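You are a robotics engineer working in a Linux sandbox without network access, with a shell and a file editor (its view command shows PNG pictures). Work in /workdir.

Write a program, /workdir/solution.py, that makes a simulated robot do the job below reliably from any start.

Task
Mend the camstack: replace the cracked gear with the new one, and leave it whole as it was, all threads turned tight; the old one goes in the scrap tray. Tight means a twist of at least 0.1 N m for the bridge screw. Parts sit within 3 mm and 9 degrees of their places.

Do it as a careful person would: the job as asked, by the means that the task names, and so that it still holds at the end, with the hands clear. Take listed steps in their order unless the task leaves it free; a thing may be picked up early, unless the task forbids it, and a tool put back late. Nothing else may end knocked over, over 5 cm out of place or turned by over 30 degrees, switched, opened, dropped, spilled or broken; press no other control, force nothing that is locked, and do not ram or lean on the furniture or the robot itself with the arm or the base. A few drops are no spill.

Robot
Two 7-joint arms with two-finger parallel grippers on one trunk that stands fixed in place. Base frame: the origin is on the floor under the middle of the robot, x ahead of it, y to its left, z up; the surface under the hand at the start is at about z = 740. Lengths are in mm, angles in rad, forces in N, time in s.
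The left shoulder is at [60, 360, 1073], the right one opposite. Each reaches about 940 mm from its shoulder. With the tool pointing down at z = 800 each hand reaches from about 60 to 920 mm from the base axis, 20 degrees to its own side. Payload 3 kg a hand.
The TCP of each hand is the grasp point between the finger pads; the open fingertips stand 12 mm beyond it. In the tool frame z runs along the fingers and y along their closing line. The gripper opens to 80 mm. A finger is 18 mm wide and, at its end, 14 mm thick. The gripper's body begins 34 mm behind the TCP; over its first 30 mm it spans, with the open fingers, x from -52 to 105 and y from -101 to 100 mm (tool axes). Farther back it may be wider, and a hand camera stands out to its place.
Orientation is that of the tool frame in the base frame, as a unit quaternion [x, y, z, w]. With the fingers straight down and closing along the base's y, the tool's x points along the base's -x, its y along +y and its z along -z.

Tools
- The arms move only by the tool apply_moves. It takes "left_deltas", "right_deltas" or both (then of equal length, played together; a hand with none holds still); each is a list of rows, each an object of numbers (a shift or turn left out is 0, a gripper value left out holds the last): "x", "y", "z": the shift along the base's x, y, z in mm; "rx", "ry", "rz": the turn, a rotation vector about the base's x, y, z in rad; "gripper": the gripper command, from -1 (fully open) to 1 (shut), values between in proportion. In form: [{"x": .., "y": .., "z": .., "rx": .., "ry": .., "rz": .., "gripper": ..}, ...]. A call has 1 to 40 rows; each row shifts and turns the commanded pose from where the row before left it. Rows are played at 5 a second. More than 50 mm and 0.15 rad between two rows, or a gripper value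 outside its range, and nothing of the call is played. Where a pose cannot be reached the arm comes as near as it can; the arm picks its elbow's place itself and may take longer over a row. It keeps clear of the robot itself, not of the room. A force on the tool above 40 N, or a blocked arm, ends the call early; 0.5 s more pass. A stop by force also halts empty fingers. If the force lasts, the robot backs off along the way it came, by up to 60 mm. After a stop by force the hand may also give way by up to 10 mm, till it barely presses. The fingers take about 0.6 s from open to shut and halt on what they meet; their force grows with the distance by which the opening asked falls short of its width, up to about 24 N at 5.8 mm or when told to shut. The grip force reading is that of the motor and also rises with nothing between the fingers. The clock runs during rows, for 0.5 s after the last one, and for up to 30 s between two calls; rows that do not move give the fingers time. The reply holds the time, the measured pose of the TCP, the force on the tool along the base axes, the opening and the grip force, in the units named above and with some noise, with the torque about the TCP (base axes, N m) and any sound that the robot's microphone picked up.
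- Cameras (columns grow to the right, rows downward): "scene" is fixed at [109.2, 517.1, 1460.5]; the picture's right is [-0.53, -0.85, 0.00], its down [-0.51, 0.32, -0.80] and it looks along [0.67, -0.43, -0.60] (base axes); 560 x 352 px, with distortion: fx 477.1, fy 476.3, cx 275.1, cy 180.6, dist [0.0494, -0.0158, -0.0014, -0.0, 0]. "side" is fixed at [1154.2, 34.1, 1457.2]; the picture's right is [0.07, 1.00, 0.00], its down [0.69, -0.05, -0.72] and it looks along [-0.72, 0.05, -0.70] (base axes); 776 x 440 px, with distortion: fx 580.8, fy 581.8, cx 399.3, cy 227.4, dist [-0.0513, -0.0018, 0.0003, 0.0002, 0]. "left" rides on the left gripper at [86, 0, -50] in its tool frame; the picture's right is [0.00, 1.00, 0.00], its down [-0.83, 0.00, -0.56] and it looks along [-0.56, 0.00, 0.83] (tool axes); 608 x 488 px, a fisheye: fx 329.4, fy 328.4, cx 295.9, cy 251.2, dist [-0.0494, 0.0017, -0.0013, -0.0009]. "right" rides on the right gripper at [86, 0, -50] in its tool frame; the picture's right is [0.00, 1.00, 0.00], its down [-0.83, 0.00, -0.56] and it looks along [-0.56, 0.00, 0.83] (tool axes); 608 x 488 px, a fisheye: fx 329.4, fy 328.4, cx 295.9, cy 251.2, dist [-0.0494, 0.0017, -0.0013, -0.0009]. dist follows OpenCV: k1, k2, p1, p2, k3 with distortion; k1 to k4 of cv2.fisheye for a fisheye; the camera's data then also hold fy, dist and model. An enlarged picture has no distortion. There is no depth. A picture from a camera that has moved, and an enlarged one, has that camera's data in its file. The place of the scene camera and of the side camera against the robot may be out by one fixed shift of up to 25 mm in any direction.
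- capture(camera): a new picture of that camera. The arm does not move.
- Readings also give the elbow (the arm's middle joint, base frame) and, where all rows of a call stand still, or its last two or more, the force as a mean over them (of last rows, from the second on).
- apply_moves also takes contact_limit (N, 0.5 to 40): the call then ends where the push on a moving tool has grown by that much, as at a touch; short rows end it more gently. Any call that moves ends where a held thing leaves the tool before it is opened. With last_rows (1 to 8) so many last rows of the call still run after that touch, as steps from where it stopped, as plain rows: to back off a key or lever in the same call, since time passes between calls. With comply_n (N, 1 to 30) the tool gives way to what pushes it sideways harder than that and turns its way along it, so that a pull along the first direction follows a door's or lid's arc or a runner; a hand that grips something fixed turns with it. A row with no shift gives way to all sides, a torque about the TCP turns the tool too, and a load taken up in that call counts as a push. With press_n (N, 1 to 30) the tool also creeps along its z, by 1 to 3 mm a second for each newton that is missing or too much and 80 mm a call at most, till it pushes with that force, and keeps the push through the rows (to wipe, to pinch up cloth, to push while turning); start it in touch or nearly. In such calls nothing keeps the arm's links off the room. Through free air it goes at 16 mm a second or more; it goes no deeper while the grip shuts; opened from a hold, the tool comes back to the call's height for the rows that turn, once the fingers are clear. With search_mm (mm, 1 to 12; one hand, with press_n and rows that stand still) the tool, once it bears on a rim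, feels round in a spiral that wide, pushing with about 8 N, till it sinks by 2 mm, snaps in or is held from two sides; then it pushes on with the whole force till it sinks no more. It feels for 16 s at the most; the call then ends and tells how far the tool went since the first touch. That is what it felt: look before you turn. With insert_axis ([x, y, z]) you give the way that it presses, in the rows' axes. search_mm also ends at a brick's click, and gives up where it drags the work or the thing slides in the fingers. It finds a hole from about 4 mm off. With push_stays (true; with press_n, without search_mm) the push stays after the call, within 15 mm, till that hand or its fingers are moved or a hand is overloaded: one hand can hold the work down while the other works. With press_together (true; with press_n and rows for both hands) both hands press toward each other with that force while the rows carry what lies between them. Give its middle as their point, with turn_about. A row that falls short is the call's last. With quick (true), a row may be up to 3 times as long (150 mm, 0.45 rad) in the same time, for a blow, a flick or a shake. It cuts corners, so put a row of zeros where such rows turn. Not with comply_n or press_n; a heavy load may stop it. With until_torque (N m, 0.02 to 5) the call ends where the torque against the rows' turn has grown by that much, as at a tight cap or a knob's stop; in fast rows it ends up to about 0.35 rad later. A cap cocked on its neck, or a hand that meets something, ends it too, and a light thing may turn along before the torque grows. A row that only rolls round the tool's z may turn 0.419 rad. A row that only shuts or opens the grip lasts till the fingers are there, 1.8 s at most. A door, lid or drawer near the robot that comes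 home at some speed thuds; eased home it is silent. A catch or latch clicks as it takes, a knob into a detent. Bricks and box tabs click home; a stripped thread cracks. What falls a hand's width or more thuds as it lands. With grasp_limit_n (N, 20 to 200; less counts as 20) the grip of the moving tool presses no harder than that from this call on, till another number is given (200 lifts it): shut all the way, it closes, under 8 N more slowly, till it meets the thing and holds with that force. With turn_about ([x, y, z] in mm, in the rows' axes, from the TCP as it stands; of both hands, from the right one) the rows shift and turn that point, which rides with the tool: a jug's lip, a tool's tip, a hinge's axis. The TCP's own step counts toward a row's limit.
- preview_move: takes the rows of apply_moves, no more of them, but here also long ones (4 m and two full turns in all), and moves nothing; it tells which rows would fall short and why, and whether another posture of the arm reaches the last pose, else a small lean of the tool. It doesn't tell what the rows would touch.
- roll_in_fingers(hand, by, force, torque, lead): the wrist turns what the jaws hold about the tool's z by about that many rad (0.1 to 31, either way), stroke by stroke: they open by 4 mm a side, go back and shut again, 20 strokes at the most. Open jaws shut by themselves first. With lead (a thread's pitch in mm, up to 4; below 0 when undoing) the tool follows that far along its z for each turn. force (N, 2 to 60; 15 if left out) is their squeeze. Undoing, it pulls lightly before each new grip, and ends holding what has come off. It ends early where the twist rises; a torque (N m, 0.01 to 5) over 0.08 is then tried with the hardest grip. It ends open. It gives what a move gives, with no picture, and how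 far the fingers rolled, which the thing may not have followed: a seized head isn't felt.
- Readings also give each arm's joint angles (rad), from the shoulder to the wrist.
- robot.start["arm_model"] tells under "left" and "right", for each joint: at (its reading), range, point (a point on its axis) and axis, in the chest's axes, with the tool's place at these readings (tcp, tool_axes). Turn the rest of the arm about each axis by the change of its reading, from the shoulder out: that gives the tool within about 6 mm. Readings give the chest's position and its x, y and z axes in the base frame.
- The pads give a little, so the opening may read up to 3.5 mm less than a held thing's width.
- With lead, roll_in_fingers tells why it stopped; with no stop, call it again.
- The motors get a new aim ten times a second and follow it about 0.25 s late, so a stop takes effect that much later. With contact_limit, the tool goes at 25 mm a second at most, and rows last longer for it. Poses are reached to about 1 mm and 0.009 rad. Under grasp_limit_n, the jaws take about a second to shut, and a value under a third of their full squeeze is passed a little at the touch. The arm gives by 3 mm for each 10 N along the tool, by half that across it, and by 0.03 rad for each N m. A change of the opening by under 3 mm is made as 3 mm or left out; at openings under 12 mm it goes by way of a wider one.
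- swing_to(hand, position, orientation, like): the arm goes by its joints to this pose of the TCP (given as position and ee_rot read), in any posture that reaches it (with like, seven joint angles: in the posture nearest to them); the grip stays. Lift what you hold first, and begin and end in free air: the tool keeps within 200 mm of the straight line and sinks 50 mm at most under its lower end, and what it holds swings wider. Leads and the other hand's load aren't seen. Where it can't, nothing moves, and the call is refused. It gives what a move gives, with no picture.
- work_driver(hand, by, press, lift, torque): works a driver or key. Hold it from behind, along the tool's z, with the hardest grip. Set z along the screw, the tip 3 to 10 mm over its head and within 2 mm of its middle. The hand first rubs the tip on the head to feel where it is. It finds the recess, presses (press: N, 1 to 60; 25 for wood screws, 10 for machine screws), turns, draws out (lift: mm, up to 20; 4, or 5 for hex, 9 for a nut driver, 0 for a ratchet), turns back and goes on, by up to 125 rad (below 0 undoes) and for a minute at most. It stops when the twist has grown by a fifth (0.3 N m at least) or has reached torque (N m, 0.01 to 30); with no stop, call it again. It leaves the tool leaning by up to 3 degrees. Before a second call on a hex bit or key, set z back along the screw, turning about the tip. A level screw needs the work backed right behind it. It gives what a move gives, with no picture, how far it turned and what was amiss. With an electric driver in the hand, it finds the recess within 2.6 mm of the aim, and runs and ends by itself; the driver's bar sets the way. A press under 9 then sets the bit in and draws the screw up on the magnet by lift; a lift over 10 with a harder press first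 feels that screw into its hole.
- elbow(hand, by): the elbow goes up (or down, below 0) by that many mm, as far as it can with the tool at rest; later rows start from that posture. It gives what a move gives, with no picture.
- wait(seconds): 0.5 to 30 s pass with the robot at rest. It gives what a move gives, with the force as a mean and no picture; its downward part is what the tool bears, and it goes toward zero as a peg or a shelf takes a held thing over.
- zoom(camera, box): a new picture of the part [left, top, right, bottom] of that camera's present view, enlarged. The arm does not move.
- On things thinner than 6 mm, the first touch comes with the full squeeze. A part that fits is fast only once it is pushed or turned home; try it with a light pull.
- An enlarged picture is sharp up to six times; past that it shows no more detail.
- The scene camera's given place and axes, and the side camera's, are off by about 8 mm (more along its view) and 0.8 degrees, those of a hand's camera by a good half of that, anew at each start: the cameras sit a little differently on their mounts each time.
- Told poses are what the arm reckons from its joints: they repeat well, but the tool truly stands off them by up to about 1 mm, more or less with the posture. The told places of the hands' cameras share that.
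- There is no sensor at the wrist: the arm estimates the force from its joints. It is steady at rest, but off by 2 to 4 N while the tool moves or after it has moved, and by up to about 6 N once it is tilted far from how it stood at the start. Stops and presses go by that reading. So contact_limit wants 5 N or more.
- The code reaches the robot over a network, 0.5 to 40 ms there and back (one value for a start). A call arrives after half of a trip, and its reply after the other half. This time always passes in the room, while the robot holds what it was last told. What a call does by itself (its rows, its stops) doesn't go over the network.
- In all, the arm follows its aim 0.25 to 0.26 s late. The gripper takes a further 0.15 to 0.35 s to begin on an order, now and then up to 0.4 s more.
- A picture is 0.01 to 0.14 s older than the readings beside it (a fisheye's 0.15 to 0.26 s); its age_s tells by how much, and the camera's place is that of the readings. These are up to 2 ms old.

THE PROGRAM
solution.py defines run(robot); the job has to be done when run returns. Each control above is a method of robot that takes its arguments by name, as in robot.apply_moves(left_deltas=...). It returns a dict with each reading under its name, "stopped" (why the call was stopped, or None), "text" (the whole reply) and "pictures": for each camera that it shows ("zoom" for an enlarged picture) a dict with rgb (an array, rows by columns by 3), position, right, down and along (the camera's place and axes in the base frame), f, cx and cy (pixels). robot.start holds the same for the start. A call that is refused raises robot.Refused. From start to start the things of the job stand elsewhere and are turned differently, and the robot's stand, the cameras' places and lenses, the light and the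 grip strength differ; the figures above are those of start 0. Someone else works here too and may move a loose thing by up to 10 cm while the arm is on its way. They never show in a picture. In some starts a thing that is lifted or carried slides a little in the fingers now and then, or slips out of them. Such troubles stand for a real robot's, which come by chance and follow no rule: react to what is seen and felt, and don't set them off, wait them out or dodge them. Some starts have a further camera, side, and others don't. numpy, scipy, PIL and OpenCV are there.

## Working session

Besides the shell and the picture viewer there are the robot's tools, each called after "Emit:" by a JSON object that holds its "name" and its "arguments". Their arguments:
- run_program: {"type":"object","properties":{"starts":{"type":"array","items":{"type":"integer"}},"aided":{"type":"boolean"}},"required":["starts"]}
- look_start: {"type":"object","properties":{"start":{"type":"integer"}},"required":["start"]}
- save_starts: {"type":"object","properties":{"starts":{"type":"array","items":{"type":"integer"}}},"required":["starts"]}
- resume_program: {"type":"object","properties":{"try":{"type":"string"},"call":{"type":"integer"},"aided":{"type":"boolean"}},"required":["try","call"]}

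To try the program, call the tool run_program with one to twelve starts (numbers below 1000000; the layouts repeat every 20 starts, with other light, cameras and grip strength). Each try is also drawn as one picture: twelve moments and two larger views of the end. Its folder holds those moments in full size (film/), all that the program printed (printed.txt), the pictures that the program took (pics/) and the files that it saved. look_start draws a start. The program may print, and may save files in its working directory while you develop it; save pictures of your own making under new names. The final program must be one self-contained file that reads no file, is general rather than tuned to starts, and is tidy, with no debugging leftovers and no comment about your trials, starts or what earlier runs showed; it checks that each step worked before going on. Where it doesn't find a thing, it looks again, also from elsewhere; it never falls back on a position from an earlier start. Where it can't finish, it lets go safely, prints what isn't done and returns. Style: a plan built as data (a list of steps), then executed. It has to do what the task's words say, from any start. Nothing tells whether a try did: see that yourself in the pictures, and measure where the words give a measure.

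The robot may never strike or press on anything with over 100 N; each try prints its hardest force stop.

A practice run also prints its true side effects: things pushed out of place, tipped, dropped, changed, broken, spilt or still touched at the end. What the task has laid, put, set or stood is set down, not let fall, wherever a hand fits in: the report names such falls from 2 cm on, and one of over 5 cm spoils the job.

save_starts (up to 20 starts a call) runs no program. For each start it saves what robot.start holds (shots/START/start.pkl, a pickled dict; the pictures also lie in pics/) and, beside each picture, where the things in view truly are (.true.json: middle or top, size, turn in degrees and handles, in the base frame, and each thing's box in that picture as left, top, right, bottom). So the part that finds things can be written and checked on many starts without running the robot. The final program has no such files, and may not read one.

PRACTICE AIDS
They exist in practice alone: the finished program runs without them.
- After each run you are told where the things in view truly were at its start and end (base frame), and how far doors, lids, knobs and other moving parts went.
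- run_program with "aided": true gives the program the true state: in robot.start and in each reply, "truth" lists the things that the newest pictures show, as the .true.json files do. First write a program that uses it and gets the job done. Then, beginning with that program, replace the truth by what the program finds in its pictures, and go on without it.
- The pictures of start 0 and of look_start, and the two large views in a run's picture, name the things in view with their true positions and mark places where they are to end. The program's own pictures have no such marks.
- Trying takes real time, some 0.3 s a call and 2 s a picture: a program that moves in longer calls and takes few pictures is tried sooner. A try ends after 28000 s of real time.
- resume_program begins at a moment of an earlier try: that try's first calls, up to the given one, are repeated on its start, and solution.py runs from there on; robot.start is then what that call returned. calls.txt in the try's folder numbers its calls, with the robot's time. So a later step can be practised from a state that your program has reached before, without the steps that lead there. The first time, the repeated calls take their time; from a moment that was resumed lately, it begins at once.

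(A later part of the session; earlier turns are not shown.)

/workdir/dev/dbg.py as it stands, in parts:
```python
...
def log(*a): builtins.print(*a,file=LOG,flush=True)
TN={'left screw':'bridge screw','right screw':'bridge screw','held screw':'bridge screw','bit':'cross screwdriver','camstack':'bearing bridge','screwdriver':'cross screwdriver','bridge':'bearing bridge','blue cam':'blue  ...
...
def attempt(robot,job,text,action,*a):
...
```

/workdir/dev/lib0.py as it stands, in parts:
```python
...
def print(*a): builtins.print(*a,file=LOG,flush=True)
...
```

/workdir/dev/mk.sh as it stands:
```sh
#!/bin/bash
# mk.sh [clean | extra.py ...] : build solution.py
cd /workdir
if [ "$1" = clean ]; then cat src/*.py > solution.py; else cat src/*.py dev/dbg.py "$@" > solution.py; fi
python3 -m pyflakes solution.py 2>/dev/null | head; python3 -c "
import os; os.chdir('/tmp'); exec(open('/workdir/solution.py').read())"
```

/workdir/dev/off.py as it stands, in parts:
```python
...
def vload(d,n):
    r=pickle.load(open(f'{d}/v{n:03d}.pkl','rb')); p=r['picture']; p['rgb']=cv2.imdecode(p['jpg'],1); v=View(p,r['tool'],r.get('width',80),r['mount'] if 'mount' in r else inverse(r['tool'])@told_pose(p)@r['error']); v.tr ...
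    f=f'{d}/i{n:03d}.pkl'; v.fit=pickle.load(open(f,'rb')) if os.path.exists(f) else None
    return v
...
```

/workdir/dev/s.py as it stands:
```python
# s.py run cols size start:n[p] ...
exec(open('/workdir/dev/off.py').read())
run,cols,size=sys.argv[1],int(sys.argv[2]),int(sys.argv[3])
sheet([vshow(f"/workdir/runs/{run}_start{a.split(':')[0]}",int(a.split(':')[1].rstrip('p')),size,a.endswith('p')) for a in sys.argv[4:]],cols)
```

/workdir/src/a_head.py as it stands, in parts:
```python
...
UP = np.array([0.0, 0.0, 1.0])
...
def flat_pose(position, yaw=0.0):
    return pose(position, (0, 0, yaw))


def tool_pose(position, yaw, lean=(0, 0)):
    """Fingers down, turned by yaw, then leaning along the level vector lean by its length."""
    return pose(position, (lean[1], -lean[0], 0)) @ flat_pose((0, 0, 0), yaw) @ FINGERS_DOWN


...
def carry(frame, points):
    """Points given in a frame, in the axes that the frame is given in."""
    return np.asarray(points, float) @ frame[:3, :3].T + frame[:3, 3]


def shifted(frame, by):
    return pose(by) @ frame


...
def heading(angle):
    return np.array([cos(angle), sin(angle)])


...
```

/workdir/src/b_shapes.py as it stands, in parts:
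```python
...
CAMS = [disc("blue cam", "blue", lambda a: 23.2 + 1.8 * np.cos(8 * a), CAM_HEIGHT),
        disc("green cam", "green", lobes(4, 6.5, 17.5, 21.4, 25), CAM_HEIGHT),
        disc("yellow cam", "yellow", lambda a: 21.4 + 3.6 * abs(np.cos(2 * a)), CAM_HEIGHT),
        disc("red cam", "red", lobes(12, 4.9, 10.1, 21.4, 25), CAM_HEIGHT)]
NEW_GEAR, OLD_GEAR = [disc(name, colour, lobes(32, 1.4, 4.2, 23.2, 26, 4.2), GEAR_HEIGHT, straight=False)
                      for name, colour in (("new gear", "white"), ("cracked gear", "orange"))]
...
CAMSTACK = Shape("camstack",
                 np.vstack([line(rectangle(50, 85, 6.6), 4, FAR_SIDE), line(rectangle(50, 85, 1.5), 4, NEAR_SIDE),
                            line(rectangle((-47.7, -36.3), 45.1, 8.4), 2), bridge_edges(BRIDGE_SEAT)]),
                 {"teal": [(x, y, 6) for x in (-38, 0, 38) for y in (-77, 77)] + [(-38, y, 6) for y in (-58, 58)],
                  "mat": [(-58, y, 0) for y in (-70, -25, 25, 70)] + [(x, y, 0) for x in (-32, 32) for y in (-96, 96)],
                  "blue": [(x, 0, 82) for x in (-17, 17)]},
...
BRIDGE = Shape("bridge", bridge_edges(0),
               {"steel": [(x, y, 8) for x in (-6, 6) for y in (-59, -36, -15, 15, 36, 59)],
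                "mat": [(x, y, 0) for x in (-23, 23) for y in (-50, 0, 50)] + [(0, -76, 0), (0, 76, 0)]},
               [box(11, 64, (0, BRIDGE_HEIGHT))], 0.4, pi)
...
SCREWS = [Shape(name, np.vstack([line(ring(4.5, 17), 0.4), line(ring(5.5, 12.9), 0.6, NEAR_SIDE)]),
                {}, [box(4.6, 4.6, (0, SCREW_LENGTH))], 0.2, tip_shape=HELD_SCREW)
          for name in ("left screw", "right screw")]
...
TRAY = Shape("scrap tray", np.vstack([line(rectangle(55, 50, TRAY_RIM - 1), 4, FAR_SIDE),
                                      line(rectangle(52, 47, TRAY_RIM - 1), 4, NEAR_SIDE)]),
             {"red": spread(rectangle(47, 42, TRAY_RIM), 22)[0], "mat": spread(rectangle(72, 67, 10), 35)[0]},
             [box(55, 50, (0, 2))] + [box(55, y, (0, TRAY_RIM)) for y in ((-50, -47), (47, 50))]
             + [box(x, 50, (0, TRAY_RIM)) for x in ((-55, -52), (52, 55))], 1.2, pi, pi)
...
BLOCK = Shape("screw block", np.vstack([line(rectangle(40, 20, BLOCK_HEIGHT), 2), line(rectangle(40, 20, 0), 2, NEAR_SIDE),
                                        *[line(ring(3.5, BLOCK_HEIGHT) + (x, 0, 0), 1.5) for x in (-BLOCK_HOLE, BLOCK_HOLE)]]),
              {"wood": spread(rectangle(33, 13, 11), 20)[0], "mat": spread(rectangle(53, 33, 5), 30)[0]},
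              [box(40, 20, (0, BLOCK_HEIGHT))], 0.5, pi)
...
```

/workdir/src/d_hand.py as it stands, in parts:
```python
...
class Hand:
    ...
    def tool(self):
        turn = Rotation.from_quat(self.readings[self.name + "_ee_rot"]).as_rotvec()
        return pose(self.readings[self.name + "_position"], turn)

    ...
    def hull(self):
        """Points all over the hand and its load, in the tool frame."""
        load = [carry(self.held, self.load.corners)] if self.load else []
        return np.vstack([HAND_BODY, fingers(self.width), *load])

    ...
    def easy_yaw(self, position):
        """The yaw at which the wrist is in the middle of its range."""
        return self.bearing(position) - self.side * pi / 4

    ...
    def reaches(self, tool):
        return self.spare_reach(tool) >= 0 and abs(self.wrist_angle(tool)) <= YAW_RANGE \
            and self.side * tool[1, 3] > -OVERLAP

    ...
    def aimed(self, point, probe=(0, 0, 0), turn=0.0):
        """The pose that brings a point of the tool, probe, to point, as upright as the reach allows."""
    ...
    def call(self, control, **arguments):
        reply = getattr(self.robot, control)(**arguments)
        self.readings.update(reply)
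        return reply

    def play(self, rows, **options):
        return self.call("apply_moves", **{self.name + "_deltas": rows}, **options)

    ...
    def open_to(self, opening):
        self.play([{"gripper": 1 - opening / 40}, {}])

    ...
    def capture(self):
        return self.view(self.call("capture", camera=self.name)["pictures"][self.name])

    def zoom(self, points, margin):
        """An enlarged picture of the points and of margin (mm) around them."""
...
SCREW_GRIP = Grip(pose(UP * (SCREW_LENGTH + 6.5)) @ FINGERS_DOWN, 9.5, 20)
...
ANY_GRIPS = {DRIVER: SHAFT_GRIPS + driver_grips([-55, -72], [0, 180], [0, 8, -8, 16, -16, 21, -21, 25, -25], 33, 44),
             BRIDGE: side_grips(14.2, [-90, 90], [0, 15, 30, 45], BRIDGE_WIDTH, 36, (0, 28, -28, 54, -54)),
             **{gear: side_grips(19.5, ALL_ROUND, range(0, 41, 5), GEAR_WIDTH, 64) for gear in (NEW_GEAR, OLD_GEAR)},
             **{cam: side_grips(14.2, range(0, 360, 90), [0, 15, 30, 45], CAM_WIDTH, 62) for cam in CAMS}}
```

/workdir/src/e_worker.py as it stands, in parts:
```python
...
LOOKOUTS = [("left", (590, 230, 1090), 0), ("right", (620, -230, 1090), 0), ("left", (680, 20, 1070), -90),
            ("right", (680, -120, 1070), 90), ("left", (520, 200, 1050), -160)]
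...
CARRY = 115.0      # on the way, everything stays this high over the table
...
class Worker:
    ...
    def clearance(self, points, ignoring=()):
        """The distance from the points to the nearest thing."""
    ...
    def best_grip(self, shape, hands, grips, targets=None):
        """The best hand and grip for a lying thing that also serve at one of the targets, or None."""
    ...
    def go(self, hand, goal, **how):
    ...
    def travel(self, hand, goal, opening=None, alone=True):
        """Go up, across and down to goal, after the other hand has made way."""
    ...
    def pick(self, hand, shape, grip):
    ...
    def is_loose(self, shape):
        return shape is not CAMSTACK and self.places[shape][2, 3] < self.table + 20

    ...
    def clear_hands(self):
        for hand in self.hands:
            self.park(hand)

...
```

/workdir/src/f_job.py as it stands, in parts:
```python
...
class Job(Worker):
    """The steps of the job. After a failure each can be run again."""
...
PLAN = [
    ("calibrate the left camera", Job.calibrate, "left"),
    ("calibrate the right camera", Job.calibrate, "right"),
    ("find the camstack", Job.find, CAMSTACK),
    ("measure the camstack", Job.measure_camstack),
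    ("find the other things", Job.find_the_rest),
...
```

```bash
cd /workdir && cat dev/off.py; grep -v ' mv ' runs/030_start55/log.txt | sed -n '/new gear has left/,$p' | head -26 | cut -c1-170; grep -B12 -A3 FAILED runs/030_start45/log.txt | cut -c1-330
```

```text
# offline helpers: load the program's sources and saved pictures
import glob,pickle,sys,os
for f in sorted(glob.glob('/workdir/src/*.py')): exec(compile(open(f).read(),f,'exec'),globals())
np.set_printoptions(precision=2,suppress=True,linewidth=200)
RUNS=sorted(glob.glob('/workdir/runs/021_*'))
def load(f,err=np.eye(4)):
    p,r=pickle.load(open(f if f.endswith('.pkl') else f+'.pkl','rb')); v=View(p,err); v.readings=r; return v
def truth(d): return pickle.load(open(d+'/truth.pkl','rb'))
def ortho(v,c,half,cell):
    g=np.arange(-half,half+1e-6,cell); P=np.stack(np.broadcast_arrays(c[0]+g[None,:],c[1]-g[:,None],c[2]),-1)
    return cv2.remap(v.rgb,v.project(P).astype(np.float32),None,cv2.INTER_LINEAR)
def sheet(ims,cols,out='/workdir/v/a.png'):
    h=max(i.shape[0] for i in ims); w=max(i.shape[1] for i in ims); W=np.zeros((h*((len(ims)+cols-1)//cols),w*cols,3),np.uint8)
    for k,im in enumerate(ims): W[k//cols*h:k//cols*h+im.shape[0],k%cols*w:k%cols*w+im.shape[1]]=im
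    cv2.imwrite(out,W[:,:,::-1])
def overlay(v,shape,place,size=None,col=(255,255,0),im=None):
    im=(255*(v.rgb/255.)**0.75).astype(np.uint8) if im is None else im; _,px,_=outline(v,shape,place)
    for p in px: cv2.circle(im,(int(p[0]*16),int(p[1]*16)),16,col,-1,cv2.LINE_AA,4)
    return cv2.resize(im,(size,size*im.shape[0]//im.shape[1]),interpolation=cv2.INTER_AREA) if size else im
def mat_of(v): return np.median(sample(logarithm(v.rgb),v.project(grid(np.arange(500,800,6),np.arange(-300,300,6),740))).reshape(-1,3),0)
NAMES={'camstack':'bearing bridge','screwdriver':'cross screwdriver'}
def true_pose(T,shape):
    t=T[NAMES.get(shape.name,shape.name)]; y=radians(t['yaw']+(90 if shape.name in('camstack','leaflet') else 0))
    F=flat_pose([*t['centre'][:2],740],y)@shape.lying
    return F@pose((-96.5,0,0)) if shape.name=='leaflet' else F
def err(F,G,shape): return np.r_[(F-G)[:3,3],np.degrees(wrap(yaw_of(F)-yaw_of(G),shape.period))]
CAM=(5,5,5,.012,.012,.012)
def calib(views,shape,guess):
    # each view on its own first, then the camera's shift from these, then everything
    P=[refine([v],shape,search(v,shape,guess,22,0.08))[0] for v in views]
    A=np.vstack([np.c_[np.eye(2),-v.camera[:2,:3]] for v in views]); b=np.concatenate([p[:2,3]-guess[:2,3] for p in P])
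    x=np.linalg.lstsq(np.vstack([A,np.c_[np.zeros((3,2)),0.1*np.eye(3)]]),np.r_[b,0,0,0],rcond=None)[0]
    g=flat_pose(guess[:3,3]+[x[0],x[1],0],np.mean([yaw_of(p) for p in P])); e=pose(x[2:])
    for reach in (10,3):
        g,ch=refine([v.moved(e) for v in views],shape,g,FLAT,CAM,reach); e=e@ch
    return g,e
SHAPES={x.name:x for x in (*CAMS,NEW_GEAR,OLD_GEAR,CAMSTACK,BRIDGE,DRIVER,BIT,PADS,HELD_SCREW,*SCREWS,TRAY,BLOCK,LEAFLET)}
def vload(d,n):
    r=pickle.load(open(f'{d}/v{n:03d}.pkl','rb')); p=r['picture']; p['rgb']=cv2.imdecode(p['jpg'],1); v=View(p,r['tool'],r.get('width',80),r['mount'] if 'mount' in r else inverse(r['tool'])@told_pose(p)@r['error']); v.truth=r['truth']; v.hand=r['hand']
    f=f'{d}/i{n:03d}.pkl'; v.fit=pickle.load(open(f,'rb')) if os.path.exists(f) else None
    return v
def vshow(d,n,size=400,plain=False):
    v=vload(d,n); im=(255*(v.rgb/255.)**0.75).astype(np.uint8)
    if v.fit and not plain: im=overlay(v,SHAPES[v.fit['shape']],v.fit['place'],im=im)
    im=cv2.resize(im,(size,size*im.shape[0]//im.shape[1]),interpolation=cv2.INTER_AREA); cv2.putText(im,f"{d.split('start')[-1]}:{n}",(3,14),0,0.5,(0,255,255),1); return im
!! FAILED put on the new gear : the new gear has left the fingers t 703.1
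    v059 l inspect new gear 0.07 NO g1/3(0.05) (730.6 97.4 821.7 y10.3) moved [ 0.6 -2.4 58. ] [ 0.   0.  10.2] T[575.0, 82.0, 761.0] y-71 t36
    v061 l inspect new gear 0.25 NO (575.7 82.3 739.7 y22.0) moved [0.7 2.3 0. ] [ 0.   0.  22.3] T[575.0, 82.0, 761.0] y-71 t36
    v062 l inspect new gear 0.10 NO (907.6 215.0 739.7 y-2.9) moved [-7.4  5.   0. ] [ 0.   0.  -2.7] T[575.0, 82.0, 761.0] y-71 t36
    v063 l inspect new gear 0.08 NO (543.2 165.5 739.7 y-0.3) moved [-11.8 -14.5   0. ] [ 0.  0. -0.] T[575.0, 82.0, 761.0] y-71 t36
    v066 l inspect new gear 0.19 NO (570.0 80.8 739.7 y20.1) moved [-0.  -4.2  0. ] [ 0.   0.  20.3] T[575.0, 82.0, 761.0] y-71 t36
    v067 l inspect new gear 0.12 NO (999.6 -248.4 739.7 y-28.8) moved [ 14.6 -13.4   0. ] [  0.    0.  -28.6] T[575.0, 82.0, 761.0] y-71 t36
    v068 l inspect new gear 0.10 NO (926.8 168.8 739.7 y-25.7) moved [ 11.8 -11.2   0. ] [  0.    0.  -25.5] T[575.0, 82.0, 761.0] y-71 t36
    v071 l inspect new gear 0.27 NO (571.3 77.8 739.7 y11.4) moved [ 1.3 -2.2  0. ] [ 0.   0.  11.6] T[575.0, 82.0, 761.0] y-71 t36
    v072 l inspect new gear 0.09 NO (555.9 161.6 739.7 y-3.4) moved [ -9.1 -13.4   0. ] [ 0.   0.  -3.2] T[575.0, 82.0, 761.0] y-71 t36
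    v073 l inspect new gear 0.04 NO (495.9 338.6 739.7 y1.3) moved [10.9  3.6  0. ] [0.  0.  1.5] T[575.0, 82.0, 761.0] y-71 t36
!! FAILED put on the new gear : the new gear is nowhere to be seen t 768.8
    v074 l inspect new gear 0.07 NO g1/3(0.04) (730.6 96.7 821.7 y10.0) moved [ 0.6 -3.1 58. ] [0.  0.  9.9] T[575.0, 82.0, 761.0] y-71 t36
    v076 l inspect new gear 0.25 NO (575.9 82.3 739.7 y10.8) moved [0.9 2.3 0. ] [ 0.  0. 11.] T[575.0, 82.0, 761.0] y-71 t36
    v077 l inspect new gear 0.11 NO (909.3 214.3 739.7 y-4.9) moved [-5.7  4.3  0. ] [ 0.   0.  -4.6] T[575.0, 82.0, 761.0] y-71 t36
    v078 l inspect new gear 0.08 NO (565.8 194.4 739.7 y-5.4) moved [10.8 14.4  0. ] [ 0.   0.  -5.1] T[575.0, 82.0, 761.0] y-71 t36
    v081 l inspect new gear 0.19 NO (570.0 80.9 739.7 y19.9) moved [-0.  -4.1  0. ] [ 0.   0.  20.2] T[575.0, 82.0, 761.0] y-71 t36
    v082 l inspect new gear 0.11 NO (560.5 146.8 739.7 y-0.3) moved [  5.5 -13.2   0. ] [ 0.   0.  -0.1] T[575.0, 82.0, 761.0] y-71 t36
    v083 l inspect new gear 0.09 NO (920.6 -193.4 739.7 y-36.8) moved [10.6 -8.4  0. ] [  0.    0.  -36.5] T[575.0, 82.0, 761.0] y-71 t36
    v086 l inspect new gear 0.27 NO (571.6 77.4 739.7 y20.8) moved [ 1.6 -2.6  0. ] [ 0.   0.  21.1] T[575.0, 82.0, 761.0] y-71 t36
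    v087 l inspect new gear 0.07 NO (565.3 177.0 739.7 y-5.2) moved [10.3 -3.   0. ] [ 0.  0. -5.] T[575.0, 82.0, 761.0] y-71 t36
    v088 l inspect new gear 0.09 NO (508.8 386.3 739.7 y-2.3) moved [ 13.8 -13.7   0. ] [ 0.   0.  -2.1] T[575.0, 82.0, 761.0] y-71 t36
!! FAILED put on the new gear : the new gear is nowhere to be seen t 846.5
    v089 l inspect new gear 0.06 NO g1/3(0.05) (730.1 97.4 821.7 y10.4) moved [ 0.1 -2.4 58. ] [ 0.   0.  10.3] T[575.0, 82.0, 761.0] y-71 t36
    v091 l inspect new gear 0.25 NO (576.5 83.2 739.7 y11.2) moved [1.5 3.2 0. ] [ 0.   0.  11.4] T[575.0, 82.0, 761.0] y-71 t36
    v092 l inspect new gear 0.11 NO (909.2 215.2 739.7 y-4.6) moved [-5.8 10.2  0. ] [ 0.   0.  -4.3] T[575.0, 82.0, 761.0] y-71 t36
      #54 l mv (680.9 71.4 1025.0 y-69.9 l0.0) err [-0.2  0.   0.4] 0.3 w 33.3 F [-0.4, 1.5, -1.9] q [ 0.2  0.5  0.2  1.6 -0.1  1.1 -0.7] 
      #55 l mv (680.9 71.4 1021.0 y-69.9 l0.0) err [-0.1 -0.7 -0.4] 0.2 w 33.3 F [-0.8, 0.7, -3.0] q [ 0.2  0.5  0.2  1.6 -0.1  1.1 -0.7] 
    v023 l inspect bit 0.77 OK (680.6 72.6 851.0 y119.0) moved [0.2 0.  0. ] [0.4 0.  8.8] T[682.0, 69.0, 953.0] y-64 t87 in tool [  1.4  -0.1 169.6]
      #57 l mv (680.7 71.3 1015.0 y-69.9 l0.0) err [-1.2  1.5  0.6] 0.3 w 33.3 F [-0.1, 0.7, -0.4] q [ 0.2  0.5  0.2  1.6 -0.1  1.1 -0.7] 
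      #58 l mv (679.5 72.8 993.6 y-69.9 l0.3) err [ 0.6 -0.2  7.3] 0.1 w 33.3 F [-0.6, -0.8, -1.4] q [ 0.2  0.5  0.2  1.6 -0.1  1.1 -0.7] touch
      #59 l mv (680.1 72.6 1008.9 y-69.9 l0.3) err [0.3 0.  0.2] 0.0 w 33.3 F [-0.9, 1.1, -1.6] q [ 0.2  0.5  0.2  1.6 -0.1  1.1 -0.7] 
    feel -0.11
    v024 l inspect bit 0.75 OK (680.2 73.3 839.6 y118.4) moved [-0.   0.1 -0. ] [ 0.4 -0.2  8.3] T[681.0, 70.0, 941.0] y-69 t87 in tool [  1.5  -0.1 169.5]
    v025 l inspect bridge 0.88 OK (681.1 99.1 823.4 y0.1) moved [1.  0.4 0. ] [0.  0.  0.1] T[680.0, 100.0, 827.0] y-90 t0
      #62 l mv (681.7 45.7 1010.9 y-71.7 l0.0) err [ 0.3 -0.8 -0.6] 0.5 w 33.3 F [-1.1, 1.2, -2.1] q [ 0.3  0.5  0.2  1.5 -0.1  1.1 -0.7] 
  #63 work_driver {'hand': 'left', 'by': -3, 'press': 10, 'lift': 4, 'torque': 1.0} t 183.2 (681.5 47.6 1001.9 y150.3 l1.1) w 33.3 | the force on the tool passed its limit at 40 N (the readings are from after the stop); the commanded pose is now the measured one | ['stops so far: 1, the hardest at 40 N', 'turned: -1.239']
      #64 l mv (681.5 47.6 1031.9 y150.3 l1.1) err [-0.3  0.2 -0.5] 0.2 w 33.3 F [-0.4, -0.5, -0.7] q [-0.   0.6  0.6  1.4 -0.4  1.2 -3. ] 
!! FAILED loosen the right screw : the right screw was not loosened (the force on the tool passed its limit at 40 N (the readings are from after the stop); the commanded pose is now the measured one) t 186.8
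      #66 l mv (680.7 71.3 1024.9 y-69.9 l0.0) err [-0.4  0.4 -0.4] 0.3 w 33.3 F [0.4, 2.0, -1.9] q [ 0.2  0.5  0.3  1.6 -0.1  1.1 -0.7] 
      #67 l mv (680.7 71.3 1020.9 y-69.9 l0.0) err [ 0.8 -0.1  0.2] 0.5 w 33.3 F [-0.3, 2.1, -2.3] q [ 0.2  0.5  0.3  1.5 -0.1  1.1 -0.7] 
    v026 l inspect bit 0.81 OK (680.5 72.5 851.6 y118.8) moved [ 0.4 -0.2 -0. ] [0.1 0.6 8.2] T[682.0, 69.0, 954.0] y-70 t87 in tool [  1.2   0.2 169.5]
```

```bash
cd /workdir
python3 - <<'E'
exec(open('/workdir/dev/off.py').read())
v=vload('/workdir/runs/030_start55',61)
for t in v.truth: print(t)
E
python3 dev/s.py 030 3 520 55:51p 55:61p 55:66p
```

```text
{'name': 'new gear', 'centre': [575.0, 82.0, 761.0], 'size': [52.0, 52.0, 14.0], 'yaw': -71.0, 'tilt': 36, 'foot_top_z': [736.0, 786.0]}
{'name': 'red zigzag cam', 'centre': [481.0, 200.0, 746.0], 'size': [50.0, 50.0, 11.0], 'yaw': -67.0, 'tilt': 0, 'foot_top_z': [740.0, 751.0]}
{'name': 'yellow scallop cam', 'centre': [714.0, 276.0, 746.0], 'size': [50.0, 50.0, 11.0], 'yaw': 114.0, 'tilt': 180, 'foot_top_z': [740.0, 751.0]}
{'name': 'green blind hem cam', 'centre': [561.0, 360.0, 746.0], 'size': [50.0, 50.0, 11.0], 'yaw': -90.0, 'tilt': 0, 'foot_top_z': [740.0, 751.0]}
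{'name': 'blue wave cam', 'centre': [641.0, 260.0, 746.0], 'size': [50.0, 49.0, 11.0], 'yaw': -90.0, 'tilt': 0, 'foot_top_z': [740.0, 751.0]}
{'name': 'bearing bridge', 'centre': [561.0, 220.0, 744.0], 'size': [128.0, 22.0, 8.0], 'yaw': -90.0, 'tilt': 0, 'foot_top_z': [740.0, 748.0]}
{'name': 'bridge screw', 'centre': [742.0, 420.0, 751.0], 'size': [11.0, 11.0, 17.0], 'yaw': 90.0, 'tilt': 0, 'foot_top_z': [743.0, 760.0]}
{'name': 'bridge screw', 'centre': [702.0, 420.0, 751.0], 'size': [11.0, 11.0, 17.0], 'yaw': 90.0, 'tilt': 0, 'foot_top_z': [743.0, 760.0]}
{'name': 'cracked gear', 'centre': [480.0, -40.0, 747.0], 'size': [52.0, 52.0, 14.0], 'yaw': -44.0, 'tilt': 0, 'foot_top_z': [740.0, 754.0]}
{'name': 'scrap', 'top': [598.0, 2.0, 744.0], 'size': [104.0, 94.0], 'yaw': 130.0}
{'name': 'cross screwdriver', 'centre': [465.0, -412.0, 1061.0], 'size': [204.0, 34.0, 31.0], 'yaw': 39.0, 'tilt': 10, 'foot_top_z': [1034.0, 1087.0], 'handles': [[422.0, -448.0, 1055.0]]}
{'name': 'scrap tray', 'centre': [598.0, 2.0, 754.0], 'size': [110.0, 100.0, 28.0], 'yaw': 130.0, 'tilt': 0, 'foot_top_z': [740.0, 768.0]}
{'name': 'screw block', 'centre': [722.0, 420.0, 745.0], 'size': [80.0, 40.0, 11.0], 'yaw': 0.0, 'tilt': 0, 'foot_top_z': [740.0, 751.0]}
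```

View /workdir/v/a.png

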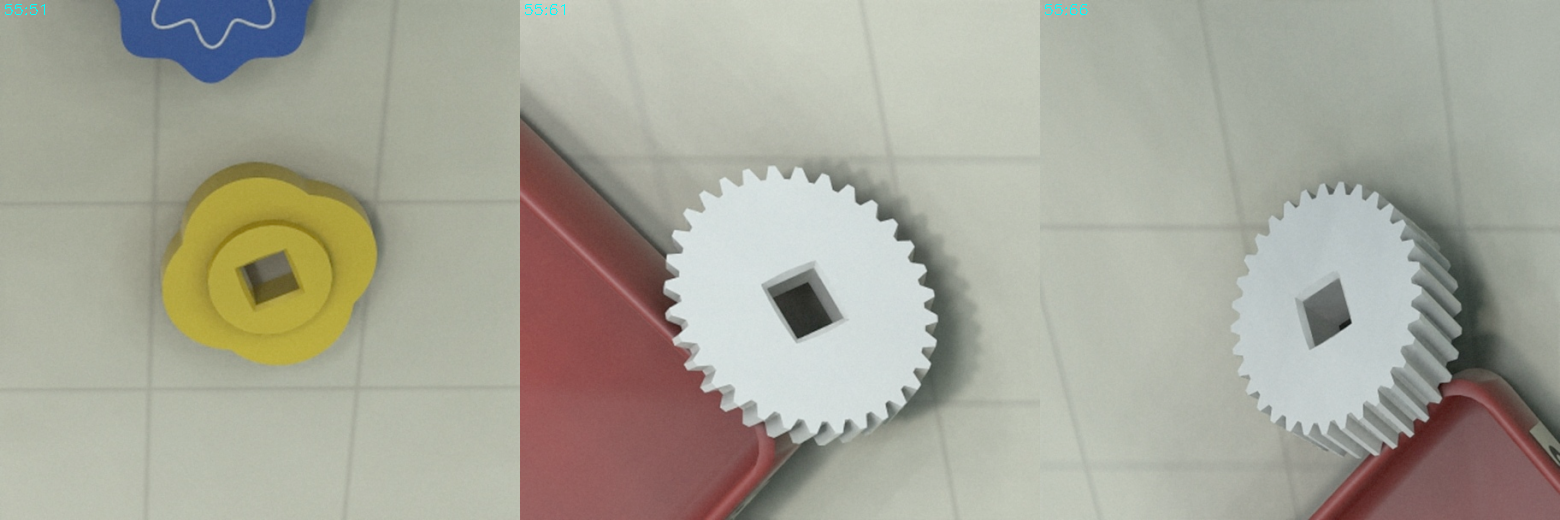

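```bash
cd /workdir && cat > dev/drop1.py <<'E'

# ---- DEV: drop parts on purpose and photograph how they land
def truth_of(shape):
    t=[t for t in DBG['T'] if t['name']==TN.get(shape.name,shape.name)]
    return t
def drop_on_way(job,hand,point,azimuth):
    """carry the load through point at travel height and open there"""
    d=np.r_[heading(azimuth),0]
    z=job.table+CARRY-(hand.hull@hand.tool[2,:3]).min()
    p=np.r_[point,z]; lead=90 if job.rng.random()<0.7 else 45
    start=tool_pose(p-lead*d,hand.easy_yaw(p)+job.rng.uniform(-.6,.3))
    job.travel(hand,start)
    rows=[dict(x=45*d[0],y=45*d[1]) for _ in range(lead//45+1)]+[{},{}]
    rows[max(0,lead//45-1)]['gripper']=1-(hand.width+10)/40
    hand.play(rows); shape,hand.load=hand.load,None
    hand.call('wait',seconds=1.5)
    return shape
def photograph(job,shape):
    hand=job.left
    job.travel(hand,tool_pose(LOOKOUTS[0][1],0),80); hand.capture(); first=DBG['n']
    t=truth_of(shape)
    if shape in SCREWS: t=[x for x in t if x['centre'][2]<750 or x['centre'][2]>752 or x['tilt']>10]
    if not t: log('DROP',shape.name,'unseen',first); return None
    t=t[0]; c=np.array(t['centre']); hand.zoom(c[None],70 if shape is not BRIDGE else 90)
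    for turn in (-0.9,0.9):
        goal=hand.aimed(np.r_[c[:2],job.table+135],turn=turn)
        if hand.reaches(goal) and job.clearance(carry(goal,hand.hull))>5:
            job.travel(hand,goal); hand.zoom(c[None],50 if shape is not BRIDGE else 80)
    log('DROP',shape.name,first,DBG['n'],t['centre'],t['yaw'],t['tilt'],'rel',(c-job.places[CAMSTACK][:3,3]).round())
    return t
def run(robot):
    job=Job(robot); rng=job.rng=np.random.default_rng(int(robot.start['pictures']['left']['rgb'].sum())%1000003)
    for step in PLAN[:16]:
        if not attempt(robot,job,*step): return
    if rng.random()<0.5: attempt(robot,job,*PLAN[16])
    centre=job.places[CAMSTACK][:2,3]
    parts=[p for p in (*CAMS,NEW_GEAR,OLD_GEAR,BRIDGE) if job.is_loose(p)]
    for turn in range(2):
        for shape in [parts[i] for i in rng.permutation(len(parts))]:
            try:
                choice=job.best_grip(shape,[job.left],ANY_GRIPS[shape])
                if not choice: continue
                job.pick(job.left,shape,choice[1])
                az=rng.uniform(radians(110),radians(230)); u=rng.random()
                others=[job.places[p][:2,3] for p in (*parts,TRAY) if p in job.places and job.is_loose(p) and job.places[p][1,3]>-120]
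                point=centre+heading(az)*rng.uniform(15,100) if u<0.6 or not others else others[rng.integers(len(others))]+rng.uniform(-45,45,2)
                drop_on_way(job,job.left,point,az+(pi if rng.random()<.5 else 0))
                t=photograph(job,shape)
                if t and t['tilt']<3 and t['centre'][2]<749: job.places[shape]=flat_pose((*t['centre'][:2],job.table),radians(t['yaw']+90))
                else:
                    parts.remove(shape)
                    if t: job.places[shape]=flat_pose((*t['centre'][:2],t['centre'][2]-5))
            except Failed as e:
                log('!! test',e)
                if shape in parts and job.left.load is not shape: parts.remove(shape)
                job.strayed.clear()
                if job.left.load: job.left.open_to(80); job.left.load=None
    try:
        screw=SCREWS[1]; job.pick(job.left,screw,SCREW_GRIP); job.go(job.left,shifted(job.left.tool,UP*25),step=6)
        a,b=job.places[BLOCK][:2,3],centre; u=rng.uniform(.2,1)
        drop_on_way(job,job.left,a+(b-a)*u,-pi/2 if rng.random()<.5 else pi/2); photograph(job,screw)
    except Failed as e: log('!! test',e)
    job.clear_hands()
E
dev/mk.sh dev/drop1.py
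```

```text
(no output)
```

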